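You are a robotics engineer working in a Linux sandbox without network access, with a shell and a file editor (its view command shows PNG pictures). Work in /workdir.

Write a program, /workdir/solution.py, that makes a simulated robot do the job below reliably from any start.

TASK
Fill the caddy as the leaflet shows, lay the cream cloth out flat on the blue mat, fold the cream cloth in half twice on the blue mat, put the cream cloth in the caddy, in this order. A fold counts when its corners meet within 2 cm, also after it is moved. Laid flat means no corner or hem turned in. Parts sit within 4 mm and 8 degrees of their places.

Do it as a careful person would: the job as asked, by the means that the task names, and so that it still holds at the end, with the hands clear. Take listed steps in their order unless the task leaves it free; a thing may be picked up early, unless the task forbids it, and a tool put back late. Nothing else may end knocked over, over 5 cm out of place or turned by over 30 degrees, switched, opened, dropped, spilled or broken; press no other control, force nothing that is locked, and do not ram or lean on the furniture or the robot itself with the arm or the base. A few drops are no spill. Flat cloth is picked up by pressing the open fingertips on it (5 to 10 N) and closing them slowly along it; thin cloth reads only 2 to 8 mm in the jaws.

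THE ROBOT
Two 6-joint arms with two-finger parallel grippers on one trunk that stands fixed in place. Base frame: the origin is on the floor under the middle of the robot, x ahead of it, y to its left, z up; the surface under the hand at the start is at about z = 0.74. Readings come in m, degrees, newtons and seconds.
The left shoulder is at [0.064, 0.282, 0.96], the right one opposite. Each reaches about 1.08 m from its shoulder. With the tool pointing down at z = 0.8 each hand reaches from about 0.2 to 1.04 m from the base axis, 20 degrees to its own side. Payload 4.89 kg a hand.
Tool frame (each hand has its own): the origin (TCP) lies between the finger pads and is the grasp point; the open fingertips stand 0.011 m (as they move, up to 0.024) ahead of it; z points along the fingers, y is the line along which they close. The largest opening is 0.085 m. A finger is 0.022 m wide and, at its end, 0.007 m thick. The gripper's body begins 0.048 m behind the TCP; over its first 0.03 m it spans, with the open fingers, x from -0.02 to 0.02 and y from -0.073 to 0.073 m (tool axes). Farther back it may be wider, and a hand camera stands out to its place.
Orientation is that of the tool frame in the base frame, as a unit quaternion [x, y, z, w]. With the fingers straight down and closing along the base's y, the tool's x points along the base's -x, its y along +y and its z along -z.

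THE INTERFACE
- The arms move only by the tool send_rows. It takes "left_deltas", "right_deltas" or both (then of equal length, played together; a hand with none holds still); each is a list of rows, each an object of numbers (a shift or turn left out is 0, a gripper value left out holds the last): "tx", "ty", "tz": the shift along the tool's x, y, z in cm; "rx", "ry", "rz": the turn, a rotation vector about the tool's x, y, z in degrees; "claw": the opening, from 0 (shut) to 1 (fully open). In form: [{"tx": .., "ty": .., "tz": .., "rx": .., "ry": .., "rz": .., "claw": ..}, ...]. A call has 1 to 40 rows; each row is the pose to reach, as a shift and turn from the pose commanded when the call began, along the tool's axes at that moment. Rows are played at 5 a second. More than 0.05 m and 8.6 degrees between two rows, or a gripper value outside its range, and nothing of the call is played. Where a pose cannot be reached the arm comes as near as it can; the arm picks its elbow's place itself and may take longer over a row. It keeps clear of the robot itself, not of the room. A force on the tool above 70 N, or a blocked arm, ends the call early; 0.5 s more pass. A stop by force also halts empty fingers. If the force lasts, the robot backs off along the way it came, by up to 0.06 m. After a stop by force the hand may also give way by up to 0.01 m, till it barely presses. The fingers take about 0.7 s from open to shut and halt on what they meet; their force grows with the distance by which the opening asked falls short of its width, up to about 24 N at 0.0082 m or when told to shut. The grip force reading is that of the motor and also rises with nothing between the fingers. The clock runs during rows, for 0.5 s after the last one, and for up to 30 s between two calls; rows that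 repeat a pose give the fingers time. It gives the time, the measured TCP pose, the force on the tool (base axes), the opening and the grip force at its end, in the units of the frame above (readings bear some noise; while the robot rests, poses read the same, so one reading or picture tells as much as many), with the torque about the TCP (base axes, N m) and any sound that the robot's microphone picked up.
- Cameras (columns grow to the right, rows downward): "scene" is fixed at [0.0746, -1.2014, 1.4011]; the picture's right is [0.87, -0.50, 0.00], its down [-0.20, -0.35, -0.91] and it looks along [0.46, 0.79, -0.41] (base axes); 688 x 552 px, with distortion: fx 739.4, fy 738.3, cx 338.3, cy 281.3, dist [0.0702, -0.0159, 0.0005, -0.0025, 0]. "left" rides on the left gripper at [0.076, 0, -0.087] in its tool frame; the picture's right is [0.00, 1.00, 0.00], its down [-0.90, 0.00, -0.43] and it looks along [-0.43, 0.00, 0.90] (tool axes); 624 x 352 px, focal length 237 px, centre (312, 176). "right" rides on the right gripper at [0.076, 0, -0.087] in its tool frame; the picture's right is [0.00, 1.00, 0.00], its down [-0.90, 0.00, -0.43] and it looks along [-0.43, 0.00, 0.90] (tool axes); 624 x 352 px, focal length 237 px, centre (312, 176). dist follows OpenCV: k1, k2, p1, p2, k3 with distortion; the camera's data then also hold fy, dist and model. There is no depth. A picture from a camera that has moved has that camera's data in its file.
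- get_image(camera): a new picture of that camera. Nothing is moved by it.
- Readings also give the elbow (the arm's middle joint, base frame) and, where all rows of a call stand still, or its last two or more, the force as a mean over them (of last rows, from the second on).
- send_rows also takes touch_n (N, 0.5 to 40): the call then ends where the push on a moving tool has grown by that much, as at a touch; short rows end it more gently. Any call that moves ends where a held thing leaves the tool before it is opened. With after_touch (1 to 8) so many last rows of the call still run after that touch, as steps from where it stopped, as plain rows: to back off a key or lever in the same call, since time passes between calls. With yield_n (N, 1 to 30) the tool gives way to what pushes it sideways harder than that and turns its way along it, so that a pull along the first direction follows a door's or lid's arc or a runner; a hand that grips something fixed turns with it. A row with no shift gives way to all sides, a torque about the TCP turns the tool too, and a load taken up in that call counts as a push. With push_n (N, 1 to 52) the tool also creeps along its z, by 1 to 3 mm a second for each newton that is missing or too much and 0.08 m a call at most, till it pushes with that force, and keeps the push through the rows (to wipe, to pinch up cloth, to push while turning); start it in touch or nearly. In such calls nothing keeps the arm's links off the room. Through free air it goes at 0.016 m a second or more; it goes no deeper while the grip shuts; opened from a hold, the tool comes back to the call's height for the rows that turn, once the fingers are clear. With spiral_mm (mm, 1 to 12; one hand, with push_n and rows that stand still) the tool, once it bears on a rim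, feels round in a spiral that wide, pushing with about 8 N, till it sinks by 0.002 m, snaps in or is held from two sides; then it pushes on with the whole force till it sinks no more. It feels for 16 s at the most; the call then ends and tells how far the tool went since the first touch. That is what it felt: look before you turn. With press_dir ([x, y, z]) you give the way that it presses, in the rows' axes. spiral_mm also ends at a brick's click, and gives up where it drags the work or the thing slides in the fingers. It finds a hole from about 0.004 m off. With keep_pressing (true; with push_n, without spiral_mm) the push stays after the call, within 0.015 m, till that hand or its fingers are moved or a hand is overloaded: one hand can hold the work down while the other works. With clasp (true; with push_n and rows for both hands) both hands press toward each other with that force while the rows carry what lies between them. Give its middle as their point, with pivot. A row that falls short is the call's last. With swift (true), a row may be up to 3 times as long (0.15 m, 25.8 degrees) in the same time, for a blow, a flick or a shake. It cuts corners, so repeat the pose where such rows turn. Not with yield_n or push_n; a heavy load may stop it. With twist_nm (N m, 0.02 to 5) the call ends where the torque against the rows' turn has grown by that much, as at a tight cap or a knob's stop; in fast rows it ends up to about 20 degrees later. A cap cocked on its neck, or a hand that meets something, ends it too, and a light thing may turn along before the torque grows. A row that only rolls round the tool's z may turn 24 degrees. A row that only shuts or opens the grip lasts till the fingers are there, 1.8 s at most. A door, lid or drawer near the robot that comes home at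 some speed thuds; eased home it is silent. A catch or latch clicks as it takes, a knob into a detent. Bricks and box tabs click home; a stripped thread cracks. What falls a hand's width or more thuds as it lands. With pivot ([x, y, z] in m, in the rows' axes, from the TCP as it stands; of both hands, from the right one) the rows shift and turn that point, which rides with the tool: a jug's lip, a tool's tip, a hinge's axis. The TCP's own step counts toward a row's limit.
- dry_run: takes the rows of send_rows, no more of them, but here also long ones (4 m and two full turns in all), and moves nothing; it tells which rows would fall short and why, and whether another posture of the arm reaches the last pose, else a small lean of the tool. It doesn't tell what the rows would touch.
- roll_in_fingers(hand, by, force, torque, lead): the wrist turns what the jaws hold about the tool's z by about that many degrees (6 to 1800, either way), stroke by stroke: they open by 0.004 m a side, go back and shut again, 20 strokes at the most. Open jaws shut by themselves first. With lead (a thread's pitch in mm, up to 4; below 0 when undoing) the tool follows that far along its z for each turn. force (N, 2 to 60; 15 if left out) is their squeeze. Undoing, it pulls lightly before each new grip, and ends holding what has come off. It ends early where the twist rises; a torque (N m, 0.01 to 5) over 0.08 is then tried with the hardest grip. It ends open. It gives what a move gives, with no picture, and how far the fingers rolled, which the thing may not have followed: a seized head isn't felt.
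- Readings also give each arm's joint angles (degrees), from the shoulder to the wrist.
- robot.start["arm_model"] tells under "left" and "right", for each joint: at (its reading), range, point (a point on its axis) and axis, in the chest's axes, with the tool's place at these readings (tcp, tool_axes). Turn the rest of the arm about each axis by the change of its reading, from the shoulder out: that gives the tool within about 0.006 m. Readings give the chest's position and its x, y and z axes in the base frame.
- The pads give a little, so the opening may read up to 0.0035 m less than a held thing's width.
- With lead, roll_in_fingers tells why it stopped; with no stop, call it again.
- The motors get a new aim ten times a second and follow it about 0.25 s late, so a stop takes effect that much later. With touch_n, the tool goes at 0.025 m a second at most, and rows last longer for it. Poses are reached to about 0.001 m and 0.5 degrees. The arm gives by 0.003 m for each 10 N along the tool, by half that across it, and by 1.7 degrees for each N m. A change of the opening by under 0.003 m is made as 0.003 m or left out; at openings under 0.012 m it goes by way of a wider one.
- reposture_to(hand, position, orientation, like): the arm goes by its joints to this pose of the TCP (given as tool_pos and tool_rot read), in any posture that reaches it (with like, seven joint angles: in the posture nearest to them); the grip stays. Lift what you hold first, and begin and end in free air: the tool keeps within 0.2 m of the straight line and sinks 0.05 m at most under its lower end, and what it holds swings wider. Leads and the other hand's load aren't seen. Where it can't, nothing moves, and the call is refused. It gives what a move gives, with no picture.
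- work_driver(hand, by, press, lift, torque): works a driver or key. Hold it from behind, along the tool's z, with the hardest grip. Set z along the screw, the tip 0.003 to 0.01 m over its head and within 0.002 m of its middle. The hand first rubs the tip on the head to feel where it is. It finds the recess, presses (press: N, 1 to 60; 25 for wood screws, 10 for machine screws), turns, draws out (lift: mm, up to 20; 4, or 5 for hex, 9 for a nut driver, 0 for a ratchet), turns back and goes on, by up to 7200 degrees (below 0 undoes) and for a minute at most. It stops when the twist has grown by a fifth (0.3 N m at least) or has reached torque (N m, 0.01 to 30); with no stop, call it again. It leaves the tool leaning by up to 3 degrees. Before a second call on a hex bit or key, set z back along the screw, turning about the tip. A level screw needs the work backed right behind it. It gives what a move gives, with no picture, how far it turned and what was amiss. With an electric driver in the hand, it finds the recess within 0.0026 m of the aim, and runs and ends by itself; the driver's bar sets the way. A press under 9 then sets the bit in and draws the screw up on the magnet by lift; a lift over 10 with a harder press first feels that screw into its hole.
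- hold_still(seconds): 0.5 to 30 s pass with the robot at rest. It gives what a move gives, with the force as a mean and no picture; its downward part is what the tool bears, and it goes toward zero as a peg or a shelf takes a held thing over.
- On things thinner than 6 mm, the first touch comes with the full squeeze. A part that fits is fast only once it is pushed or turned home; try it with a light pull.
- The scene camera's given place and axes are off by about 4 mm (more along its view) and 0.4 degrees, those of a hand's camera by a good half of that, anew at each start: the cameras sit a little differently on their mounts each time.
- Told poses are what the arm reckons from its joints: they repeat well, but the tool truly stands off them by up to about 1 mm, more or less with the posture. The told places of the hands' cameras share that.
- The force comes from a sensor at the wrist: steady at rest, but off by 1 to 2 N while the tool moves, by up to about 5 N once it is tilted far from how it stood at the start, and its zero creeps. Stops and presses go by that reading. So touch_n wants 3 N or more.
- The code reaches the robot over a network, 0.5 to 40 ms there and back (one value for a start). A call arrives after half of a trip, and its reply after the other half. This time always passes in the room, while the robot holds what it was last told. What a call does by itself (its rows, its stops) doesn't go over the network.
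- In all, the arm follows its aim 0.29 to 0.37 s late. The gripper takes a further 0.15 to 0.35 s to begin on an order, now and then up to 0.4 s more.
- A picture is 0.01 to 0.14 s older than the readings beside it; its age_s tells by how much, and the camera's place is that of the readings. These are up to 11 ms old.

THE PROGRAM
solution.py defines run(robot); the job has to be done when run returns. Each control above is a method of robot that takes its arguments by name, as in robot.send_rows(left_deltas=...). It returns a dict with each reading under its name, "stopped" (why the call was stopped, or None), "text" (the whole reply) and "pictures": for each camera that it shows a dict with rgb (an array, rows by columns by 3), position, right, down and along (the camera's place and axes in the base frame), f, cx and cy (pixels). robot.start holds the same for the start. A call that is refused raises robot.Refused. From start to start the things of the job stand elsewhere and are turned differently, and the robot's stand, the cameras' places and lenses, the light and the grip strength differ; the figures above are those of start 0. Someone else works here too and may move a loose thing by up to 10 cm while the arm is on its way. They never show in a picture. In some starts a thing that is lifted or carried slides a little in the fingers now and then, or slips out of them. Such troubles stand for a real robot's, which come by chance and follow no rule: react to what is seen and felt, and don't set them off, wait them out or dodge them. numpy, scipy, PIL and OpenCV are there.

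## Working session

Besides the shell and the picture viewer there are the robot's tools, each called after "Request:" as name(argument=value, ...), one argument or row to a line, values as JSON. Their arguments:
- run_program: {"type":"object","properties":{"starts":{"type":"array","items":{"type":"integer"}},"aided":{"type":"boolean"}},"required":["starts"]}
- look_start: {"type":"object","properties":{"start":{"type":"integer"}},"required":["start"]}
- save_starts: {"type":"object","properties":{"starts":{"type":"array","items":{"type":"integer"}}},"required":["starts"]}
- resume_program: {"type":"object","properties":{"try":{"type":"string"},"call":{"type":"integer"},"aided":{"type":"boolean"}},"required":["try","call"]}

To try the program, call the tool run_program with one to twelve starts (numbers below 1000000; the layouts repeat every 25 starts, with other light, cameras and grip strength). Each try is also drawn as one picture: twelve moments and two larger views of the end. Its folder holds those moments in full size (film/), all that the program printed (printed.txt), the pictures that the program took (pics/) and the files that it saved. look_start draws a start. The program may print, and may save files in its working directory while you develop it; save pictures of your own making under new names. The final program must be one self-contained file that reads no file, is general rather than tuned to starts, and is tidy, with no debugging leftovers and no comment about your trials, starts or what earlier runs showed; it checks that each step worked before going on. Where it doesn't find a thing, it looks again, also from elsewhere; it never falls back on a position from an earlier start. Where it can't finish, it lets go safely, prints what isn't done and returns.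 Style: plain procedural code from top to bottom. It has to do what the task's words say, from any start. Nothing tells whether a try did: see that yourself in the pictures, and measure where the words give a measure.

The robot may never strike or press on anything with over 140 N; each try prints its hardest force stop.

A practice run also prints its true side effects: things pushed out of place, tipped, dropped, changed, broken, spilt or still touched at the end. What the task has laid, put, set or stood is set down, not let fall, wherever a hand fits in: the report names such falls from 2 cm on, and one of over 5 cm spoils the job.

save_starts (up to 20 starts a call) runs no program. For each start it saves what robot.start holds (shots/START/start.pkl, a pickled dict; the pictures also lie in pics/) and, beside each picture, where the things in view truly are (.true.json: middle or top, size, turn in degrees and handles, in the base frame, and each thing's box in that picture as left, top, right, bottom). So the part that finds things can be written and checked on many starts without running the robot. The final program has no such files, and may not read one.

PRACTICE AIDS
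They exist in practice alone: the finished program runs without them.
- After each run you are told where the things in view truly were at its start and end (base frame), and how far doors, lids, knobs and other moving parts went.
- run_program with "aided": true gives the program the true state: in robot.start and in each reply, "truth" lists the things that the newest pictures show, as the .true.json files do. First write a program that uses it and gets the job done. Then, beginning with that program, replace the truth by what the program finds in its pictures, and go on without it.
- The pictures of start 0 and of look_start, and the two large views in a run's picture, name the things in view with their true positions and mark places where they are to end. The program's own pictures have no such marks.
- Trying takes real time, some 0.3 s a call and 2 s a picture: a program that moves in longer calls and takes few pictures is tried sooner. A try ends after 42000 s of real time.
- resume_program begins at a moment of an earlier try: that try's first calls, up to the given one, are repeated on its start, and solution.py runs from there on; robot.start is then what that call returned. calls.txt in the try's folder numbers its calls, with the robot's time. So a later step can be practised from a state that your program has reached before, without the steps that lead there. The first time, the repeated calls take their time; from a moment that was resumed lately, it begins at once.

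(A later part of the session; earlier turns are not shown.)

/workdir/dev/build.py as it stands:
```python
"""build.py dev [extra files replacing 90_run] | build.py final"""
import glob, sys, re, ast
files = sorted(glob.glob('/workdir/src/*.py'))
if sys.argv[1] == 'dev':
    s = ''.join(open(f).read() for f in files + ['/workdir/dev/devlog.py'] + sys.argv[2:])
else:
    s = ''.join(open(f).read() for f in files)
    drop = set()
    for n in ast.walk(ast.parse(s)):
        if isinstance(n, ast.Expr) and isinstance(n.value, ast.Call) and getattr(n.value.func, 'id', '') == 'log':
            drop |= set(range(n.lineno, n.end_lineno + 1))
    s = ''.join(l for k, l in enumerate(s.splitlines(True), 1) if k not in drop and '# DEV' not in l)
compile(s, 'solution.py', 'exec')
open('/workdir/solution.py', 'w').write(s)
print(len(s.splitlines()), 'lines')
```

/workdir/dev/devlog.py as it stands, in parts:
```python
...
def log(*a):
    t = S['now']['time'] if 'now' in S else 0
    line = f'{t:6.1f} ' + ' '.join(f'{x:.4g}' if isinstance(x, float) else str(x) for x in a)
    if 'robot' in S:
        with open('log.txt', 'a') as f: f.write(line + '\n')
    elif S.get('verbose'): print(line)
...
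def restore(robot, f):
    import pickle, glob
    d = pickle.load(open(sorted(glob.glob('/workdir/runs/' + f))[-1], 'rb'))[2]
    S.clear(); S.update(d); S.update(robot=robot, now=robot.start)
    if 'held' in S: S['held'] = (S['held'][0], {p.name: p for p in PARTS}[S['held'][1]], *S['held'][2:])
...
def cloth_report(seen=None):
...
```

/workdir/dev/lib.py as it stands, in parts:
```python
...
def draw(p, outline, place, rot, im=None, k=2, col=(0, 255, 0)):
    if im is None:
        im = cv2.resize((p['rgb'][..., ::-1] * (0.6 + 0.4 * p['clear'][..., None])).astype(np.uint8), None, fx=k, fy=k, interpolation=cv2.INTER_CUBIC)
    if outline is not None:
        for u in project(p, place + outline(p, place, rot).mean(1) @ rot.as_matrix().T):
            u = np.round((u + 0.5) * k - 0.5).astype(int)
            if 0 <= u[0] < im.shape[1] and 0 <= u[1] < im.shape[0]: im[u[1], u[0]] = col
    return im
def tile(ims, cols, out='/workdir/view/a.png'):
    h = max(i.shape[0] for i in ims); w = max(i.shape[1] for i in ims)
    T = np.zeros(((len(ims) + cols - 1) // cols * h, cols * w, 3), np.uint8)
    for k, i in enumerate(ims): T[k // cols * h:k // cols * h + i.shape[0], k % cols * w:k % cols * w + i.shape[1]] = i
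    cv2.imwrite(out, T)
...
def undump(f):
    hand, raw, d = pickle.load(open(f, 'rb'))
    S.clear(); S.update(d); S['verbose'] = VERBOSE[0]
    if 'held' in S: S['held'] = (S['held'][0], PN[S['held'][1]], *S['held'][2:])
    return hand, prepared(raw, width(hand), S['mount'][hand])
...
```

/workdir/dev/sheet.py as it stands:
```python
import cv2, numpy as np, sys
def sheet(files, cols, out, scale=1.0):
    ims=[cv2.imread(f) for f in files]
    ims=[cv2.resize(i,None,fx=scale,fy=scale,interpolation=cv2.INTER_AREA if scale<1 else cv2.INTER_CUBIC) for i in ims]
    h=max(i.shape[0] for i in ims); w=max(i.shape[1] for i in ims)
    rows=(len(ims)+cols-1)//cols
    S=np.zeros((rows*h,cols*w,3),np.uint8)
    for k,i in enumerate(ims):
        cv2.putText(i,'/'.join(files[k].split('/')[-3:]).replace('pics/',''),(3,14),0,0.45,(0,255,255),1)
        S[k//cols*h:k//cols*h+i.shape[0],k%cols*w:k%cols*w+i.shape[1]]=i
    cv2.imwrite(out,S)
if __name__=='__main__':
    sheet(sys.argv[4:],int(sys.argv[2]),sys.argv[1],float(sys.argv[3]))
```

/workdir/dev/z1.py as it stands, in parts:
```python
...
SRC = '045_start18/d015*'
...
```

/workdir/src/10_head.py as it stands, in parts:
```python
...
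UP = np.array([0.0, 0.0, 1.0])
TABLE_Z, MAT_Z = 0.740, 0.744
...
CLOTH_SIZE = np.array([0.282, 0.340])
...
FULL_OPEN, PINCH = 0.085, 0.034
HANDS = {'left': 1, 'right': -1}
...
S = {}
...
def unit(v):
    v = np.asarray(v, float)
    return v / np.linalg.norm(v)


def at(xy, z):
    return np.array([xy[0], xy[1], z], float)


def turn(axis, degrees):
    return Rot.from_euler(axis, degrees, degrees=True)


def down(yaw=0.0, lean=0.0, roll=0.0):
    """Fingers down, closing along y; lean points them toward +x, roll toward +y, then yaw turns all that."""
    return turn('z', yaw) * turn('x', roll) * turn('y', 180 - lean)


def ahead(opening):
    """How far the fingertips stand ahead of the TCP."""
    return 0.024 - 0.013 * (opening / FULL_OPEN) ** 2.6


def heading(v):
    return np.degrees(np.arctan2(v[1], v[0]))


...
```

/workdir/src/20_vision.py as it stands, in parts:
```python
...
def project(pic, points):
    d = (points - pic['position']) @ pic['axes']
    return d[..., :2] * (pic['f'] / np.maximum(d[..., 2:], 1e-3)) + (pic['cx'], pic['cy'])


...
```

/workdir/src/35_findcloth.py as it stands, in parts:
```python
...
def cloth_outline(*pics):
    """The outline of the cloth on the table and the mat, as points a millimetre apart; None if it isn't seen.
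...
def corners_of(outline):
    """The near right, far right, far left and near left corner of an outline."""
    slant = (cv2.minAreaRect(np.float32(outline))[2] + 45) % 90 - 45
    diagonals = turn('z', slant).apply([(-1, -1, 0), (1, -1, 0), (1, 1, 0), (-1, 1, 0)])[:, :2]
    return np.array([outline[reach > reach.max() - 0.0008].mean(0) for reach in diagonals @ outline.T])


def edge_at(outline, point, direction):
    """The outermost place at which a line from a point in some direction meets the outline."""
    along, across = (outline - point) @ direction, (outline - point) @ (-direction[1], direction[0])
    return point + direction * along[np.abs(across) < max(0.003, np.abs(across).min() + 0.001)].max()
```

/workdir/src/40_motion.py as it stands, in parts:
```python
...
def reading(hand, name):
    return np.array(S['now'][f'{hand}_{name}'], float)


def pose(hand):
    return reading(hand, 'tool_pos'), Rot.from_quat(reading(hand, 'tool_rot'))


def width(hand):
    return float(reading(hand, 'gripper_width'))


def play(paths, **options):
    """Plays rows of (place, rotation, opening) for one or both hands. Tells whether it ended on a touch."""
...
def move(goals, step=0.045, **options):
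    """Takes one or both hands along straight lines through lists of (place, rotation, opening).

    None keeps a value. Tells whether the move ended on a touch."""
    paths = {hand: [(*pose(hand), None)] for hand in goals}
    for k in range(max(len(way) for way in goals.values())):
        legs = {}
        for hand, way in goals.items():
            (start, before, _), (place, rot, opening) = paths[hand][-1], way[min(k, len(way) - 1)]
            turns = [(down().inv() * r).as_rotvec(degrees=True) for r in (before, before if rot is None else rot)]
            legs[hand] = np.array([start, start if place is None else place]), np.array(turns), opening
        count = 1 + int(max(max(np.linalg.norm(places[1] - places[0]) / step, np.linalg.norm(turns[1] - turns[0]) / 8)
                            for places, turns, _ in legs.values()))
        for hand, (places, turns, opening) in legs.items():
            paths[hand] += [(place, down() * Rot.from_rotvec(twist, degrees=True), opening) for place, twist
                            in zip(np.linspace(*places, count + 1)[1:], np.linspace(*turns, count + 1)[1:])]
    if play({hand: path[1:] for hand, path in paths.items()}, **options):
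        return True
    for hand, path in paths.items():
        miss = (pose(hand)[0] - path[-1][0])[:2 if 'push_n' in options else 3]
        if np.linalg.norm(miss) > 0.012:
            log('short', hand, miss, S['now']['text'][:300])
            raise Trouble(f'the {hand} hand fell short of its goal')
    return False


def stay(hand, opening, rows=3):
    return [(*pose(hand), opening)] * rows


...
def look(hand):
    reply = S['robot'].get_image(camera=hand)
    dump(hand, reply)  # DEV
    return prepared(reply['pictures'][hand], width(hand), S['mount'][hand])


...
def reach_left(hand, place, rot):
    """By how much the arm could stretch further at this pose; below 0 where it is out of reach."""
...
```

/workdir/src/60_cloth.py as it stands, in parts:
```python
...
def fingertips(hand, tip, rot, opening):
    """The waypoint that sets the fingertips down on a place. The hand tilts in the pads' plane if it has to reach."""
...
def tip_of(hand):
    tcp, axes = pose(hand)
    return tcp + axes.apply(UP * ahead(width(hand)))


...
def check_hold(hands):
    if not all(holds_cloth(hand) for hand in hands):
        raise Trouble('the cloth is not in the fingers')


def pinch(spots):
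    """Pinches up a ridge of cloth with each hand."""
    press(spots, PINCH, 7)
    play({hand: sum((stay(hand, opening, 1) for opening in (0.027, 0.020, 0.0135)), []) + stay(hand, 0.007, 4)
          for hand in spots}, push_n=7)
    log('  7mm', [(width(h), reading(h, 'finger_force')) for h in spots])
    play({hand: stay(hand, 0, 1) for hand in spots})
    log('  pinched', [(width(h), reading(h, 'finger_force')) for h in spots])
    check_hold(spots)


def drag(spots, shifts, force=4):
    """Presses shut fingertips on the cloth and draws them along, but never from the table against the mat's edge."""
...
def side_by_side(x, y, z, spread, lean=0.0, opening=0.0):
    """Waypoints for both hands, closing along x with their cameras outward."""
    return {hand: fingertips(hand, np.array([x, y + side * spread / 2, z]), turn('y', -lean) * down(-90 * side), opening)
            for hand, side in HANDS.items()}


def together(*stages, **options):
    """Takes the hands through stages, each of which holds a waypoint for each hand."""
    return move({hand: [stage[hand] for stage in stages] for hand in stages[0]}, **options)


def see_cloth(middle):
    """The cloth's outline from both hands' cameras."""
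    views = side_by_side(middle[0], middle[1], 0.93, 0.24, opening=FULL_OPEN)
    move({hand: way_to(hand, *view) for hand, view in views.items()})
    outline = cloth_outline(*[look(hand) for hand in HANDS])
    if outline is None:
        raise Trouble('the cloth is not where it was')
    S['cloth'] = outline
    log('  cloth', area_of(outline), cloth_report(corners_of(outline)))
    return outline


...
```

```bash
cd /workdir; for s in 22 18 17 24; do echo == $s; cut -c1-420 runs/047_start$s/log.txt; done; python3 dev/sheet.py view/a.png 2 0.9 runs/047_start24/pics/*scene.png runs/047_start18/pics/*scene.png
```

```text
== 22
   3.8 vertical ok 12
   5.9 ok 12 30 [ 42.5  36.1   0.  138.2 204.9 100.  -53.2] [ 26.6  37.5   0.  152.5 222.   92.1 -67.1] [ 1.  -0.6 -0.7] 
   7.6 ok 12 45 [ 48.5  46.4   0.  138.1 226.1 112.2 -55.2] [ 32.2  53.    0.  152.5 250.6 100.9 -67.2] [ 0.8 -1.4 -0.8] 
   8.8 short left [-0.0003 -0.0001  0.0506] time: 8.8
left_tool_pos: [0.3569, 0.017, 0.803]
left_tool_rot: [0.659, 0.588, 0.259, 0.391]
left_contact_force: [0.9, -1.3, -1.4]
left_torque: [0.0, -0.02, 0.05]
left_gripper_width: 0.0396
left_finger_force: 0.0
left_joint angles: [52.3, 46.4, 0.0, 138.2, 234.2, 120.3, -58.5]
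left_elbow: [0.243, 0.1
   8.8 fail 12 the left hand fell short of its goal
   9.9 short left [ 0.     -0.0156 -0.0262] time: 9.9
left_tool_pos: [0.3569, 0.0514, 0.8568]
left_tool_rot: [0.659, 0.587, 0.259, 0.391]
left_contact_force: [0.5, -1.3, -1.6]
left_torque: [0.01, -0.11, 0.08]
left_gripper_width: 0.0396
left_finger_force: 0.0
left_joint angles: [48.3, 35.5, 0.0, 145.1, 231.6, 117.3, -61.4]
left_elbow: [0.219, 
== 18
   3.8 vertical ok 12
   5.9 ok 12 30 [ 24.7  38.2   0.  129.5 200.   90.9 -68.8] [ 23.4  38.1   0.  130.5 200.6  89.7 -69.9] [0.4 0.4 1.3] 
   7.5 ok 12 45 [ 27.9  48.2   0.  131.2 225.1  97.8 -70.5] [ 26.9  48.3   0.  132.2 226.2  97.6 -71.3] [0.7 1.1 1.2] 
   9.0 ok 12 55 [ 30.4  56.4   0.  129.4 240.7 103.2 -72.7] [ 28.8  56.2   0.  130.7 242.1 101.7 -73.5] [1.  1.2 0.9] 
  10.4 ok 12 65 [ 32.   64.3   0.  126.1 254.8 107.1 -76.4] [ 30.7  64.6   0.  127.1 256.3 105.8 -77. ] [1.3 1.5 1.4] 
  11.9 short left [ 0.0001 -0.      0.0212] time: 11.9
left_tool_pos: [0.5042, 0.0671, 0.7668]
left_tool_rot: [0.605, 0.513, 0.369, 0.485]
left_contact_force: [1.8, 2.4, 0.9]
left_torque: [0.04, 0.17, -0.41]
left_gripper_width: 0.0397
left_finger_force: 0.1
left_joint angles: [33.4, 68.2, 0.0, 122.9, 265.1, 110.1, -81.4]
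left_elbow: [0.386, 0
  11.9 fail 12 the left hand fell short of its goal
  16.6 vertical ok 6
  18.6 ok 6 30 [ 28.   37.6   0.  127.1 194.1  97.9 -65.7] [ 26.8  37.5   0.  128.4 195.7  97.3 -66.9] [0.1 0.7 1.1] 
  20.3 ok 6 45 [ 31.7  47.1   0.  129.  219.  106.3 -66.9] [ 30.5  47.1   0.  130.1 220.4 105.5 -68.1] [0.7 1.  1. ] 
  21.7 ok 6 55 [ 34.1  55.3   0.  127.5 235.4 111.9 -69.7] [ 32.6  55.1   0.  128.9 236.4 110.4 -70.7] [0.9 1.3 1.4] 
  23.2 ok 6 65 [ 35.8  62.2   0.  124.5 248.5 116.  -73.8] [ 34.9  63.5   0.  124.9 250.6 115.8 -74.6] [0.3 2.3 0.8] 
  24.0 short left [ 0.0011 -0.      0.0155] time: 24.0
left_tool_pos: [0.5048, 0.0648, 0.7612]
left_tool_rot: [0.612, 0.57, 0.355, 0.418]
left_contact_force: [0.9, 2.6, 0.3]
left_torque: [-0.07, 0.05, -0.4]
left_gripper_width: 0.0397
left_finger_force: 0.1
left_joint angles: [36.1, 62.3, 0.0, 124.4, 250.2, 116.8, -74.7]
left_elbow: [0.3601, 0
  24.0 fail 6 the left hand fell short of its goal
  28.6 vertical ok 0
  30.6 ok 0 30 [ 31.   37.7   0.  124.5 188.8 104.7 -62.4] [ 29.9  37.1   0.  125.6 189.2 104.3 -63.3] [-0.2  0.3  1.5] 
  32.3 ok 0 45 [ 34.9  46.6   0.  126.6 212.7 113.8 -64.1] [ 34.   46.7   0.  127.7 214.3 113.4 -64.8] [0.9 1.5 1.4] 
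  33.7 ok 0 55 [ 37.3  54.    0.  125.3 227.7 119.8 -66.3] [ 36.   54.    0.  126.6 229.7 118.5 -67.4] [0.9 2.6 0.9] 
  35.0 fail 0 stopped in row 4 (left hand): the arm was blocked (arm near the other arm); the commanded pose is now the measured one
== 17
   3.8 vertical ok 12
   5.9 ok 12 30 [ 30.9  36.1   0.  141.1 209.   94.  -63.6] [ 30.9  36.3   0.  141.1 209.5  94.2 -63.6] [-1.   0.4 -0.2] 
   7.6 ok 12 45 [ 36.1  48.    0.  141.4 234.  104.  -64.4] [ 36.   47.9   0.  141.4 233.6 103.7 -64.6] [-1.1  1.1 -0.4] 
   8.8 short left [0.0003 0.0005 0.0548] time: 8.8
left_tool_pos: [0.4075, 0.0726, 0.8072]
left_tool_rot: [0.658, 0.59, 0.26, 0.389]
left_contact_force: [-1.1, 0.8, -0.7]
left_torque: [-0.14, -0.15, -0.09]
left_gripper_width: 0.04
left_finger_force: 0.1
left_joint angles: [39.1, 47.1, 0.0, 142.3, 242.7, 110.3, -67.4]
left_elbow: [0.297, 0.
   8.8 fail 12 the left hand fell short of its goal
  13.0 vertical ok 6
  15.0 ok 6 30 [ 34.6  34.7   0.  138.4 201.6 101.1 -59.8] [ 34.7  34.9   0.  138.4 201.8 101.4 -59.7] [-0.7  0.9 -0.1] 
  16.7 ok 6 45 [ 39.9  46.9   0.  139.  226.7 111.8 -60.8] [ 39.8  46.8   0.  139.  226.5 111.4 -60.7] [-1.2  1.4 -0.3] 
  18.0 short left [-0.0001  0.0004  0.0487] time: 18.0
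left_tool_pos: [0.4068, 0.0702, 0.8013]
left_tool_rot: [0.644, 0.608, 0.293, 0.359]
left_contact_force: [-0.9, 1.1, -0.1]
left_torque: [-0.14, -0.1, -0.2]
left_gripper_width: 0.04
left_finger_force: 0.0
left_joint angles: [43.2, 46.4, 0.0, 139.7, 235.6, 118.7, -63.6]
left_elbow: [0.28, 0.
  18.0 fail 6 the left hand fell short of its goal
  22.1 vertical ok 0
  24.1 ok 0 30 [ 37.8  34.1   0.  135.6 194.6 107.6 -56.1] [ 38.1  34.1   0.  135.3 193.9 108.  -55.6] [-0.7  0.9 -0.1] 
  25.8 ok 0 45 [ 43.6  45.2   0.  136.2 217.3 119.5 -56. ] [ 43.5  44.9   0.  136.4 217.  119.2 -56. ] [-1.2  1.1 -0.1] 
  27.1 short left [-0.0003  0.      0.0404] time: 27.1
left_tool_pos: [0.4065, 0.0675, 0.7931]
left_tool_rot: [0.629, 0.626, 0.324, 0.327]
left_contact_force: [-1.3, 2.0, -0.3]
left_torque: [-0.21, -0.14, -0.27]
left_gripper_width: 0.04
left_finger_force: 0.1
left_joint angles: [46.5, 46.3, 0.0, 136.8, 227.6, 126.1, -58.9]
left_elbow: [0.266,
  27.1 fail 0 the left hand fell short of its goal
== 24
   3.7 vertical ok 12
   5.8 ok 12 30 [ 35.3  35.9   0.  145.7 213.2  96.3 -59.6] [ 35.4  36.2   0.  145.6 213.6  96.4 -59.7] [-1.  -1.7  1.7] 
   7.5 ok 12 45 [ 41.8  48.3   0.  145.4 237.1 107.7 -60.4] [ 41.8  48.1   0.  145.4 236.8 107.8 -60.1] [-0.3 -1.6  1.4] 
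   8.8 short left [-0.0002  0.0007  0.0549] time: 8.8
left_tool_pos: [0.357, 0.0728, 0.8073]
left_tool_rot: [0.657, 0.59, 0.26, 0.391]
left_contact_force: [-0.9, -0.5, 1.6]
left_torque: [0.14, 0.13, 0.07]
left_gripper_width: 0.0405
left_finger_force: 0.1
left_joint angles: [45.7, 47.8, 0.0, 145.8, 245.3, 115.5, -62.9]
left_elbow: [0.2749, 0.1
   8.8 fail 12 the left hand fell short of its goal
  13.0 vertical ok 6
  15.1 ok 6 30 [ 39.3  34.1   0.  143.  204.9 103.4 -55.6] [ 39.3  33.9   0.  142.8 204.5 103.3 -55.7] [-0.7 -1.   0.4] 
  16.8 ok 6 45 [ 45.9  47.    0.  142.5 228.1 115.8 -56. ] [ 45.9  46.9   0.  142.6 228.  115.8 -55.8] [-0.5 -0.9  0.7] 
  18.1 short left [-0.0003 -0.      0.0454] time: 18.1
left_tool_pos: [0.3566, 0.0698, 0.798]
left_tool_rot: [0.642, 0.61, 0.293, 0.36]
left_contact_force: [-0.6, -1.6, 1.6]
left_torque: [0.2, 0.14, 0.2]
left_gripper_width: 0.0405
left_finger_force: 0.0
left_joint angles: [49.8, 47.2, 0.0, 142.8, 237.0, 123.7, -58.2]
left_elbow: [0.2559, 0.17
  18.1 fail 6 the left hand fell short of its goal
  22.2 vertical ok 0
  24.3 ok 0 30 [ 42.9  32.5   0.  139.5 194.8 109.9 -51. ] [ 42.9  32.5   0.  139.6 194.9 109.8 -50.9] [-0.6 -0.8  0.7] 
  26.0 ok 0 45 [ 49.1  44.7   0.  140.2 218.2 122.3 -50.9] [ 49.1  44.6   0.  140.1 217.9 122.3 -50.6] [ 0.3 -1.4  1.3] 
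  27.3 short left [0.0007 0.0004 0.0354] time: 27.3
left_tool_pos: [0.3575, 0.0679, 0.7881]
left_tool_rot: [0.628, 0.627, 0.325, 0.328]
left_contact_force: [0.1, -1.9, 1.3]
left_torque: [0.2, 0.18, 0.24]
left_gripper_width: 0.0405
left_finger_force: 0.1
left_joint angles: [52.7, 46.9, 0.0, 139.9, 227.9, 130.5, -53.1]
left_elbow: [0.242, 0.
  27.3 fail 0 the left hand fell short of its goal
```

View /workdir/runs/047_start24/film.png

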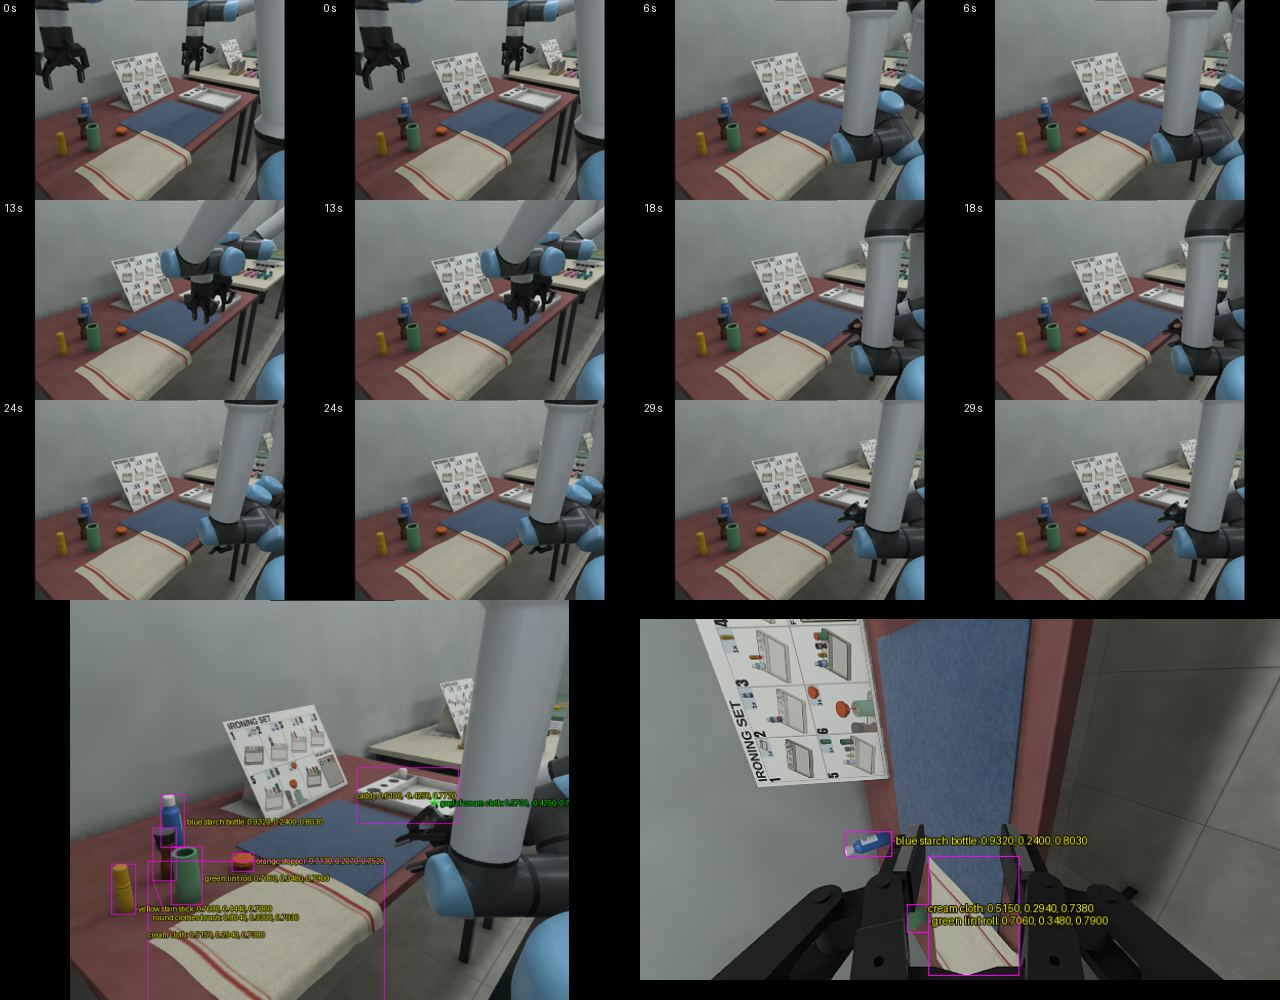

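```bash
cd /workdir; sed -n 12,40p runs/047_start24/log.txt | cut -c1-400 | head -24; cat runs/047_start24/calls.txt | cut -c1-200| head -20
```

```text
left_elbow: [0.2749, 0.1
   8.8 fail 12 the left hand fell short of its goal
  13.0 vertical ok 6
  15.1 ok 6 30 [ 39.3  34.1   0.  143.  204.9 103.4 -55.6] [ 39.3  33.9   0.  142.8 204.5 103.3 -55.7] [-0.7 -1.   0.4] 
  16.8 ok 6 45 [ 45.9  47.    0.  142.5 228.1 115.8 -56. ] [ 45.9  46.9   0.  142.6 228.  115.8 -55.8] [-0.5 -0.9  0.7] 
  18.1 short left [-0.0003 -0.      0.0454] time: 18.1
left_tool_pos: [0.3566, 0.0698, 0.798]
left_tool_rot: [0.642, 0.61, 0.293, 0.36]
left_contact_force: [-0.6, -1.6, 1.6]
left_torque: [0.2, 0.14, 0.2]
left_gripper_width: 0.0405
left_finger_force: 0.0
left_joint angles: [49.8, 47.2, 0.0, 142.8, 237.0, 123.7, -58.2]
left_elbow: [0.2559, 0.17
  18.1 fail 6 the left hand fell short of its goal
  22.2 vertical ok 0
  24.3 ok 0 30 [ 42.9  32.5   0.  139.5 194.8 109.9 -51. ] [ 42.9  32.5   0.  139.6 194.9 109.8 -50.9] [-0.6 -0.8  0.7] 
  26.0 ok 0 45 [ 49.1  44.7   0.  140.2 218.2 122.3 -50.9] [ 49.1  44.6   0.  140.1 217.9 122.3 -50.6] [ 0.3 -1.4  1.3] 
  27.3 short left [0.0007 0.0004 0.0354] time: 27.3
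left_tool_pos: [0.3575, 0.0679, 0.7881]
left_tool_rot: [0.628, 0.627, 0.325, 0.328]
left_contact_force: [0.1, -1.9, 1.3]
left_torque: [0.2, 0.18, 0.24]
left_gripper_width: 0.0405
1 3.7 s send_rows
2 5.8 s send_rows
3 7.5 s send_rows
4 8.8 s send_rows
5 10.1 s send_rows
6 13.0 s send_rows
7 15.1 s send_rows
8 16.8 s send_rows
9 18.1 s send_rows
10 19.3 s send_rows
11 22.2 s send_rows
12 24.3 s send_rows
13 26.0 s send_rows
14 27.3 s send_rows
15 28.6 s send_rows
```

```bash
cd /workdir
for s in 22 18 29; do grep -n FOLD1 runs/045_start$s/log.txt; ls runs/045_start$s/*.pkl | tr '\n' ' ' | sed 's/runs.045_start..\///g'; echo; t=$(grep FOLD1 runs/045_start$s/log.txt | awk '{print $1}'); grep -n " $t s" runs/045_start$s/calls.txt; done
cat > dev/z3.py <<'E'

def pair(x, y, z, spread, lean=0.0, opening=0.0, toe=12):
    out = {}
    for hand, side in HANDS.items():
        rot = turn('y', -lean) * turn('x', -side * toe) * down(-90 * side)
        out[hand] = (np.array([x, y + side * spread / 2, z]) - rot.apply(UP * ahead(opening)), rot, opening)
    return out

def in_line(xs, y, z, roll=0.0, opening=0.0):
    return {hand: fingertips(hand, np.array([x, y, z]), down(0, 0, roll), opening) for hand, x in xs.items()}

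def first_fold(outline, blend=0.3, overhang=0.02):
    corners = corners_of(outline)
    middle = corners.mean(0)
    square = unit(corners[2:].sum(0) - corners[:2].sum(0))[::-1] * (1, -1)
    along = unit((1 - blend) * square + blend * unit(corners[1:3].sum(0) - corners[[0, 3]].sum(0)))
    ends = [edge_at(outline, middle, sign * along) - sign * 0.018 * along for sign in (-1, 1)]
    order = max((('left', 'right'), ('right', 'left')), key=lambda o: reach_left(o[1], at(ends[1], 0.8), down()))
    together({hand: fingertips(hand, at(end + (0, 0.1 * HANDS[hand]), 0.9), down(), PINCH) for hand, end in zip(order, ends)})
    pinch({hand: (end, down(heading(along))) for hand, end in zip(order, ends)})
    log('  mid', order, cloth_report(), [tip_of(h) - S['mat'] for h in order])
    (x, y), spread = np.mean([tip_of(hand) for hand in HANDS], 0)[:2], np.linalg.norm(tip_of('left') - tip_of('right'))
    hang = (CLOTH_SIZE[1] - PINCH) / 2
    start = np.clip(0, S['mat'][1] - 0.08, S['mat'][1] + 0.08) - 0.1
    near = S['mat'][0] - 0.22 - overhang + 0.018
    xs = dict(zip(order, (near, near + spread)))
    together(in_line(dict(zip(order, (x - spread / 2, x + spread / 2))), y, 0.76 + hang), in_line(xs, start - 0.03, 0.76 + hang), step=0.03)
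    log('  hang', cloth_report())
    check_hold(HANDS)
    end = start + hang + 0.02
    together(in_line(xs, start - 0.01, MAT_Z + hang), in_line(xs, end - 0.05, 0.79, -15), in_line(xs, end, 0.753, -30), step=0.015)
    log('  laid', cloth_report())
    together(*[in_line(xs, y, z, roll, 0.015) for y, z, roll in [(end, 0.753, -30)] * 2 + [(end + 0.03, 0.78, -30), (end + 0.03, 0.82, -20)]], step=0.015)
    move({hand: [(at(pose(hand)[0] + (0, 0.12 * side, 0), 0.94), None, None)] for hand, side in HANDS.items()})
    return np.array([near + spread / 2, end - hang / 2])

def second_fold(outline, lean=48, last=-25, height=0.09):
    corners = corners_of(outline)
    edge = S['mat'][0] - 0.22
    far = corners[1:3].mean(0)
    right, left = (edge_at(outline, np.array([edge + 0.06, far[1]]), np.array([0, side]))[1] for side in (-1.0, 1.0))
    y, spread = (right + left) / 2, left - right - 0.034
    depth = edge - 0.004 - (corners[1, 0] - CLOTH_SIZE[0])
    log('  strip', (corners - S['mat'][:2]) * 1000, 'sides', right - S['mat'][1], left - S['mat'][1], 'depth', depth)
    across = np.array([np.cos(np.radians(lean)), np.sin(np.radians(lean))])

    def scoop(x, z, opening):
        x, z = np.array([edge + x, z]) + across * opening / 2
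        return pair(x, y, z, spread, lean, opening)

    together(pair(edge - 0.02, y, 0.85, spread + 0.08, 20, 0.07), scoop(-0.06, 0.76, 0.07), scoop(-0.05, 0.715, 0.07))
    together(scoop(-0.004, 0.715, 0.07), scoop(-0.004, 0.715, 0.07), step=0.012)
    look('right')
    together(scoop(-0.004, 0.73, 0.05), scoop(-0.004, 0.743, 0.03), *[scoop(-0.004, 0.743, o) for o in (0.02, 0.01, 0.006, 0.006, 0.006)], step=0.008)
    play({hand: stay(hand, 0, 1) for hand in HANDS})
    log('  gripped', [(width(h), reading(h, 'finger_force'), reading(h, 'contact_force')) for h in HANDS], cloth_report())
    look('right')
    check_hold(HANDS)
    goal = np.array([corners[1, 0] - depth, corners[1, 1] + y - right])
    start = np.array([edge - 0.004, y])
    while min(reach_left(hand, *way[:2]) for hand, way in pair(*goal + (0.02, 0), 0.78, spread, last).items()) < 0.005:
        last += 5
    stages = []
    for angle in np.radians(np.arange(15, 166, 15)):
        share = (1 - np.cos(angle)) / 2
        stages.append(pair(*start + (goal - start) * share, 0.744 + 0.008 * share + height * np.sin(angle), spread, lean + (last - lean) * angle / np.pi))
    together(*stages[:6], step=0.02)
    log('  half', cloth_report()); S['robot'].get_image(camera='scene')
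    together(*stages[6:], step=0.02)
    log('  nearly', cloth_report()); look('right')
    together(pair(*goal, 0.753, spread, last), step=0.01)
    log('  placed', last, cloth_report())
    together(*[pair(goal[0] + dx, goal[1], z, spread, last, 0.015) for dx, z in [(0, 0.755)] * 3 + [(0.02, 0.78), (0.02, 0.82)]], step=0.015)
    return goal - (0.06, 0)

def run(robot):
    restore(robot, SRC)
    try:
        outline = S['cloth']
        middle = first_fold(outline)
        outline = see_cloth(middle)
        middle = second_fold(outline)
        outline = see_cloth(middle)
    except Trouble as t:
        log('GAVE UP', t)
E
```

```text
11:  69.9 FOLD1
d001_calibrate.pkl d002_calibrate.pkl d003_calibrate.pkl d004_calibrate.pkl d005_calibrate.pkl d006_calibrate.pkl d007_first_found.pkl d008_see_cloth.pkl d009_see_cloth.pkl d010_see_cloth.pkl d011_see_cloth.pkl d012_see_cloth.pkl d013_see_cloth.pkl d014_see_cloth.pkl d015_see_cloth.pkl d016_second_fold.pkl d017_see_cloth.pkl d018_see_cloth.pkl d019_stow.pkl 
35:35 69.9 s send_rows
36:36 69.9 s get_image
11:  64.8 FOLD1
d001_calibrate.pkl d002_calibrate.pkl d003_calibrate.pkl d004_calibrate.pkl d005_calibrate.pkl d006_calibrate.pkl d007_first_found.pkl d008_see_cloth.pkl d009_see_cloth.pkl d010_see_cloth.pkl d011_see_cloth.pkl d012_see_cloth.pkl d013_see_cloth.pkl d014_see_cloth.pkl d015_see_cloth.pkl d016_second_fold.pkl d017_see_cloth.pkl d018_see_cloth.pkl d019_stow.pkl 
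35:35 64.8 s send_rows
36:36 64.8 s get_image
13:  70.1 FOLD1
d001_calibrate.pkl d002_calibrate.pkl d003_calibrate.pkl d004_calibrate.pkl d005_calibrate.pkl d006_calibrate.pkl d007_first_found.pkl d008_see_cloth.pkl d009_see_cloth.pkl d010_see_cloth.pkl d011_see_cloth.pkl d012_see_cloth.pkl d013_see_cloth.pkl d014_see_cloth.pkl d015_see_cloth.pkl d016_see_cloth.pkl d017_see_cloth.pkl d018_second_fold.pkl d019_see_cloth.pkl d020_see_cloth.pkl d021_stow.pkl 
42:42 70.1 s send_rows
```

```bash
cd /workdir; echo "SRC = '045_start22/d013*'" >> dev/z3.py; sed -i "s/outline = S\['cloth'\]$/outline = see_cloth(S['mat'])/" dev/z3.py; python3 dev/build.py dev dev/z3.py
```

```text
1486 lines
```

Request:
resume_program(
  try="045_start22",
  call=35,
  aided=true,
)

```text
start 22: the program ran to its end; ended at 87 s after 9 calls; force stops 0; side effects: pressing cloth is still touched; picture: runs/048_start22/film.png
truly, at the start (base frame, m): blue starch bottle middle [0.719, 0.116, 0.803], turned -119.0 degrees; yellow stain stick middle [0.725, 0.19, 0.786], turned -103.0 degrees; round clothes brush middle [0.732, 0.266, 0.793], turned 7.0 degrees; green lint roll middle [0.911, 0.003, 0.79], turned 108.0 degrees; orange stopper middle [0.818, 0.143, 0.752], turned -146.0 degrees; cream cloth middle [0.53, 0.192, 0.74], its own corners [[0.394, 0.366, 0.717], [0.391, 0.026, 0.73], [0.669, 0.022, 0.745], [0.664, 0.364, 0.741]], 100% lying open; blue mat top [0.625, -0.155, 0.744], turned -90.0 degrees; caddy top [0.573, -0.525, 0.744], turned -90.0 degrees; caddy middle [0.61, -0.525, 0.772], turned -90.0 degrees
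truly, at the end (base frame, m): blue starch bottle middle [0.719, 0.116, 0.803], turned -119.0 degrees; yellow stain stick middle [0.725, 0.19, 0.786], turned -103.0 degrees; round clothes brush middle [0.732, 0.266, 0.793], turned 7.0 degrees; green lint roll middle [0.911, 0.003, 0.79], turned 108.0 degrees; orange stopper middle [0.818, 0.143, 0.752], turned -146.0 degrees; cream cloth middle [0.594, -0.143, 0.776], its own corners [[0.437, -0.071, 0.745], [0.455, -0.208, 0.745], [0.719, -0.278, 0.745], [0.7, -0.007, 0.745]], 67% lying open; blue mat top [0.625, -0.155, 0.744], turned -90.0 degrees; caddy top [0.573, -0.525, 0.744], turned -90.0 degrees; leaflet middle [0.933, -0.306, 0.873], turned -102.0 degrees; caddy middle [0.61, -0.525, 0.772], turned -90.0 degrees
```

```bash
cd /workdir; cut -c1-330 runs/048_start22/log.txt; cat runs/048_start22/calls.txt | tail -9
```

```text
  70.8   cloth 0.092 true [[-154, -149, 1], [126, -162, 1], [126, 178, 1], [-150, 192, 1]] open 1.0 top 0.75 sides 280 340 276 341 seen-true [[0, 1], [1, 0], [1, 0], [1, 1]]
  79.8   7mm [(0.0056, array(2.2)), (0.0056, array(3.3))]
  85.5   pinched [(0.0016, array(28.9)), (0.0056, array(3.4))]
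  85.5   mid ('left', 'right') true [[-154, -136, 1], [127, -148, 1], [125, 164, 1], [-151, 176, 1]] open 0.94 top 0.766 sides 281 312 276 312 [array([-0.1016,  0.0166,  0.0007]), array([0.1031, 0.012 , 0.0015])]
  87.1 GAVE UP stopped in row 5 (right hand): the held thing left the tool; the commanded pose is now the measured one
36 70.8 s send_rows
37 70.8 s get_image
38 70.9 s get_image
39 74.2 s send_rows
40 76.1 s send_rows
41 77.4 s send_rows
42 79.8 s send_rows
43 85.5 s send_rows
44 87.1 s send_rows
```

```bash
cd /workdir; cat dev/lib.py; cat dev/t15.py; ls runs/048_start22
```

```text
import glob, json, sys, re, os
for _f in sorted(glob.glob('/workdir/src/[0-8]*.py')) + ['/workdir/dev/devlog.py']:
    exec(compile(open(_f).read(), _f, 'exec'))
np.set_printoptions(precision=4, suppress=True, linewidth=170)
def load(f, w=0.085, mount=np.zeros(6)):
    j = json.load(open(f.replace('.png', '.json')))
    j['rgb'] = cv2.imread(f)[..., ::-1].copy()
    p = prepared(j, w, mount); p['file'] = f
    return p
def draw(p, outline, place, rot, im=None, k=2, col=(0, 255, 0)):
    if im is None:
        im = cv2.resize((p['rgb'][..., ::-1] * (0.6 + 0.4 * p['clear'][..., None])).astype(np.uint8), None, fx=k, fy=k, interpolation=cv2.INTER_CUBIC)
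    if outline is not None:
        for u in project(p, place + outline(p, place, rot).mean(1) @ rot.as_matrix().T):
            u = np.round((u + 0.5) * k - 0.5).astype(int)
            if 0 <= u[0] < im.shape[1] and 0 <= u[1] < im.shape[0]: im[u[1], u[0]] = col
    return im
def tile(ims, cols, out='/workdir/view/a.png'):
    h = max(i.shape[0] for i in ims); w = max(i.shape[1] for i in ims)
    T = np.zeros(((len(ims) + cols - 1) // cols * h, cols * w, 3), np.uint8)
    for k, i in enumerate(ims): T[k // cols * h:k // cols * h + i.shape[0], k % cols * w:k % cols * w + i.shape[1]] = i
    cv2.imwrite(out, T)
import pickle
PN = {p.name: p for p in PARTS}
def undump(f):
    hand, raw, d = pickle.load(open(f, 'rb'))
    S.clear(); S.update(d); S['verbose'] = VERBOSE[0]
    if 'held' in S: S['held'] = (S['held'][0], PN[S['held'][1]], *S['held'][2:])
    return hand, prepared(raw, width(hand), S['mount'][hand])
VERBOSE = [False]
exec(open('/workdir/dev/lib.py').read())
def ortho(pic, c, half, z, res):
    P = grid(c[0] + np.arange(-half[0], half[0], res), c[1] + np.arange(-half[1], half[1], res), [z])[:, :, 0]
    return sample(pic['rgb'], project(pic, P))[..., ::-1].clip(0, 255).astype(np.uint8)
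if __name__ == '__main__':
    ims = []
    for f in ['runs/021_start10/pics/025_left.png', 'runs/021_start110/pics/023_left.png', 'runs/021_start35/pics/023_left.png']:
        if not os.path.exists(f): print(os.listdir(os.path.dirname(f))); continue
        p = load(f)
        im = ortho(p, (0.54, -0.105), (0.025, 0.19), 0.7455, 0.0002)
        ims.append(cv2.resize(im, None, fx=1, fy=2))
    tile(ims, 1)
calls.txt
d014_see_cloth.pkl
d015_see_cloth.pkl
film
film.png
log.txt
pics
printed.txt
solution.py
```

```bash
cd /workdir; cat > dev/t23.py <<'E'
exec(open('/workdir/dev/lib.py').read())
pics=[undump(f)[1] for f in sys.argv[1:]]
o=cloth_outline(*pics)
ims=[]
for p in pics:
    im=draw(p,None,None,None,k=1)
    for u in project(p, np.c_[o, np.full(len(o),0.745)]).round().astype(int):
        if 0<=u[0]<im.shape[1] and 0<=u[1]<im.shape[0]: im[u[1],u[0]]=(0,255,0)
    ims.append(im)
tile(ims,2)
E
python3 dev/t23.py runs/048_start22/d01*.pkl
```

```text
(no output)
```

View /workdir/view/a.png

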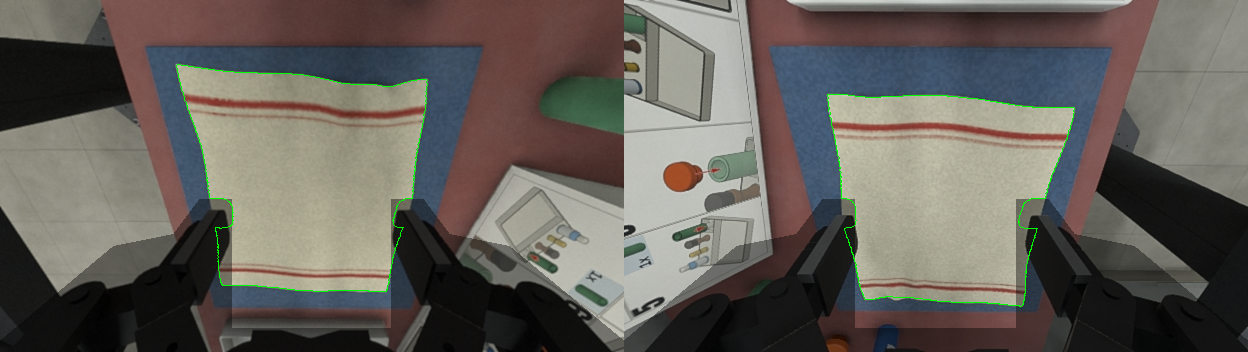

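```bash
cd /workdir; python3 - <<'E'
import re
s=open('src/60_cloth.py').read()
s=s.replace("views = side_by_side(middle[0], middle[1], 0.93, 0.24, opening=FULL_OPEN)","views = side_by_side(middle[0], middle[1], 0.93, 0.28, opening=FULL_OPEN)")
s=s.replace("""    log('  pinched', [(width(h), reading(h, 'finger_force')) for h in spots])
    check_hold(spots)
""","""    log('  pinched', [(width(h), reading(h, 'finger_force')) for h in spots])
    play({hand: [(pose(hand)[0] + UP * 0.001, pose(hand)[1], 0)] * 6 for hand in spots})
    log('  eased', [(width(h), reading(h, 'finger_force'), reading(h, 'contact_force')[2]) for h in spots])
    check_hold(spots)
""")
open('src/60_cloth.py','w').write(s)
E
python3 dev/build.py dev dev/z3.py
```

```text
1488 lines
```

Request:
resume_program(
  try="045_start22",
  call=35,
  aided=true,
)

```text
start 22: the program ran to its end; ended at 108 s after 17 calls; force stops 0; side effects: none; picture: runs/049_start22/film.png
truly, at the start (base frame, m): blue starch bottle middle [0.719, 0.116, 0.803], turned -119.0 degrees; yellow stain stick middle [0.725, 0.19, 0.786], turned -103.0 degrees; round clothes brush middle [0.732, 0.266, 0.793], turned 7.0 degrees; green lint roll middle [0.911, 0.003, 0.79], turned 108.0 degrees; orange stopper middle [0.818, 0.143, 0.752], turned -146.0 degrees; cream cloth middle [0.53, 0.192, 0.74], its own corners [[0.394, 0.366, 0.717], [0.391, 0.026, 0.73], [0.669, 0.022, 0.745], [0.664, 0.364, 0.741]], 100% lying open; blue mat top [0.625, -0.155, 0.744], turned -90.0 degrees; caddy top [0.573, -0.525, 0.744], turned -90.0 degrees; caddy middle [0.61, -0.525, 0.772], turned -90.0 degrees
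truly, at the end (base frame, m): blue starch bottle middle [0.719, 0.116, 0.803], turned -119.0 degrees; yellow stain stick middle [0.725, 0.19, 0.786], turned -103.0 degrees; round clothes brush middle [0.732, 0.266, 0.793], turned 7.0 degrees; green lint roll middle [0.911, 0.003, 0.79], turned 108.0 degrees; orange stopper middle [0.818, 0.143, 0.752], turned -146.0 degrees; cream cloth middle [0.499, -0.072, 0.74], its own corners [[0.402, -0.15, 0.679], [0.392, -0.156, 0.692], [0.635, -0.158, 0.745], [0.617, -0.149, 0.745]], 46% lying open; blue mat top [0.625, -0.155, 0.744], turned -90.0 degrees; caddy top [0.573, -0.525, 0.744], turned -90.0 degrees
```

```bash
cd /workdir; cut -c1-330 runs/049_start22/log.txt
```

```text
  71.6   cloth 0.09054 true [[-154, -149, 1], [126, -162, 1], [126, 178, 1], [-150, 192, 1]] open 1.0 top 0.75 sides 280 340 276 341 seen-true [[0, 2], [1, 1], [1, 0], [0, 0]]
  81.6   7mm [(0.0048, array(2.3)), (0.0053, array(3.5))]
  87.3   pinched [(0.0016, array(29.2)), (0.0053, array(3.7))]
  89.8   eased [(0.0016, array(28.9), np.float64(4.0)), (0.0019, array(29.), np.float64(4.3))]
  89.8   mid ('left', 'right') true [[-153, -137, 1], [128, -146, 1], [127, 160, 1], [-149, 176, 1]] open 0.92 top 0.765 sides 281 306 276 313 [array([-0.0985,  0.0162,  0.001 ]), array([0.1064, 0.0124, 0.0014])]
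  92.7   hang true [[-266, -60, 10], [13, -57, 17], [-8, -36, 20], [-275, -51, 7]] open 0.1 top 0.922 sides 279 30 268 13
  97.2   laid true [[-244, 5, -49], [11, -2, 1], [-8, 6, 1], [-250, 7, -58]] open 0.48 top 0.767 sides 260 21 249 11
 105.6   cloth 0.03731 true [[-233, -1, -52], [10, -3, 1], [-8, 6, 1], [-223, 5, -65]] open 0.46 top 0.76 sides 249 20 225 17 seen-true [[18, -2], [0, 1], [18, 153], [8, 192]]
 105.6   strip [[-215.    -3. ]
 [   9.5   -2.5]
 [  10.   159. ]
 [-215.   197. ]] sides -0.007 0.161 depth 0.0485
 108.4 short left [-0.0101  0.0002  0.0454] time: 108.4
left_tool_pos: [0.3566, -0.0074, 0.797]
left_tool_rot: [0.671, 0.614, 0.217, 0.355]
left_contact_force: [0.4, -0.8, -1.3]
left_torque: [-0.01, -0.04, 0.02]
left_gripper_width: 0.0703
left_finger_force: 0.1
left_joint angles: [52.5, 41.4, 0.0, 135.9, 220.3, 116.7, -53.3]
left_elbow: [0.22
 108.4 GAVE UP the left hand fell short of its goal
```

```bash
cd /workdir; sed -i "s/0.93, 0.28, opening=FULL_OPEN/0.93, 0.2, opening=FULL_OPEN/" src/60_cloth.py; sed -i "s/S\['now'\]\['text'\]\[:300\]/S['now']['text'].split('chest axes')[-1][60:]/" src/40_motion.py
python3 - <<'E'
s=open('/workdir/dev/z3.py').read()
s=s.replace("toe=12","toe=16").replace("S['mat'][1] - 0.08, S['mat'][1] + 0.08","S['mat'][1] - 0.11, S['mat'][1] + 0.11")
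s=s.replace("scoop(-0.06, 0.76, 0.07), scoop(-0.05, 0.715, 0.07)","scoop(-0.035, 0.76, 0.07), scoop(-0.035, 0.715, 0.07)").replace("lean=48","lean=45")
open('/workdir/dev/z3.py','w').write(s)
E
python3 dev/build.py dev dev/z3.py
```

```text
1488 lines
```

Request:
resume_program(
  try="045_start22",
  call=35,
  aided=true,
)

```text
start 22: the program ran to its end; ended at 107 s after 17 calls; force stops 0; side effects: none; picture: runs/050_start22/film.png
truly, at the start (base frame, m): blue starch bottle middle [0.719, 0.116, 0.803], turned -119.0 degrees; yellow stain stick middle [0.725, 0.19, 0.786], turned -103.0 degrees; round clothes brush middle [0.732, 0.266, 0.793], turned 7.0 degrees; green lint roll middle [0.911, 0.003, 0.79], turned 108.0 degrees; orange stopper middle [0.818, 0.143, 0.752], turned -146.0 degrees; cream cloth middle [0.53, 0.192, 0.74], its own corners [[0.394, 0.366, 0.717], [0.391, 0.026, 0.73], [0.669, 0.022, 0.745], [0.664, 0.364, 0.741]], 100% lying open; blue mat top [0.625, -0.155, 0.744], turned -90.0 degrees; caddy top [0.573, -0.525, 0.744], turned -90.0 degrees; caddy middle [0.61, -0.525, 0.772], turned -90.0 degrees
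truly, at the end (base frame, m): blue starch bottle middle [0.719, 0.116, 0.803], turned -119.0 degrees; yellow stain stick middle [0.725, 0.19, 0.786], turned -103.0 degrees; round clothes brush middle [0.732, 0.266, 0.793], turned 7.0 degrees; green lint roll middle [0.911, 0.003, 0.79], turned 108.0 degrees; orange stopper middle [0.818, 0.143, 0.752], turned -146.0 degrees; cream cloth middle [0.523, -0.048, 0.744], its own corners [[0.392, -0.131, 0.71], [0.388, -0.128, 0.724], [0.661, -0.13, 0.745], [0.651, -0.128, 0.745]], 51% lying open; blue mat top [0.625, -0.155, 0.744], turned -90.0 degrees; caddy top [0.573, -0.525, 0.744], turned -90.0 degrees
```

```bash
cd /workdir; cut -c1-330 runs/050_start22/log.txt
```

```text
  70.8   cloth 0.0941 true [[-154, -149, 1], [126, -162, 1], [126, 178, 1], [-150, 192, 1]] open 1.0 top 0.75 sides 280 340 276 341 seen-true [[0, 1], [1, 1], [1, 0], [0, 0]]
  81.0   7mm [(0.0043, array(2.2)), (0.0048, array(3.3))]
  86.7   pinched [(0.0019, array(29.2)), (0.0048, array(2.7))]
  88.5   eased [(0.0019, array(28.6), np.float64(3.8)), (0.0019, array(29.), np.float64(3.9))]
  88.5   mid ('left', 'right') true [[-153, -137, 1], [129, -146, 1], [126, 165, 1], [-152, 175, 1]] open 0.93 top 0.762 sides 282 311 278 312 [array([-0.1267,  0.017 ,  0.001 ]), array([0.1214, 0.0122, 0.0016])]
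  91.2   hang true [[-242, -32, 12], [37, -19, 10], [24, -19, 10], [-251, -19, 7]] open 0.08 top 0.923 sides 279 13 275 17
  95.7   laid true [[-241, 28, -16], [37, 25, 1], [25, 27, 1], [-246, 25, -25]] open 0.51 top 0.762 sides 279 12 272 11
 104.3   cloth 0.04217 true [[-237, 27, -20], [36, 25, 1], [26, 27, 1], [-233, 24, -34]] open 0.51 top 0.759 sides 274 10 261 15 seen-true [[22, -1], [1, 1], [21, 150], [18, 173]]
 104.3   strip [[-215.   26.]
 [  37.   26.]
 [  47.  177.]
 [-215.  197.]] sides 0.025 0.193 depth 0.021
 107.3 short left [-0.0006  0.0005  0.0184] 
 107.3 GAVE UP the left hand fell short of its goal
```

```bash
cd /workdir; sed -i "s/S\['now'\]\['text'\].split('chest axes')\[-1\]\[60:\]/' '.join(l for l in S['now']['text'].splitlines() if not l.startswith(('left_','right_','chest','time')) or 'joint' in l)[:700]/" src/40_motion.py
python3 - <<'E'
s=open('/workdir/dev/z3.py').read()
open('/workdir/dev/z4.py','w').write(s[:s.index('def in_line')]+'''
def run(robot):
    S.clear()
    S.update(robot=robot, now=robot.start, mount={hand: np.zeros(6) for hand in HANDS}, parts={}, filled=0)
    S['mat'] = np.array([t for t in robot.start['truth'] if t['name'] == 'blue mat'][0]['top'])
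    e = S['mat'][0] - 0.22
    for y in (-0.045,):
      for toe in (16, 8, 25, 35):
        try:
            together(pair(e, y, 0.92, 0.3, 0, 0.07, toe), pair(e, y, 0.85, 0.135, 0, 0.07, toe))
            for lean in (35, 45, 55, 65):
                together(pair(e - 0.05, y, 0.80, 0.135, lean, 0.03, toe), pair(e - 0.02, y, 0.74, 0.135, lean, 0.03, toe), pair(e - 0.02, y, 0.715, 0.135, lean, 0.03, toe))
                log('ok', toe, lean, reading('left', 'joint angles'), reading('right', 'joint angles'))
        except Trouble as t:
            log('fail', toe, lean, t)
        try: together({h: (pose(h)[0] + (-0.0, 0.05 * s, 0.1), None, None) for h, s in HANDS.items()})
        except Trouble: pass
''')
E
python3 dev/build.py dev dev/z4.py
```

```text
1427 lines
```

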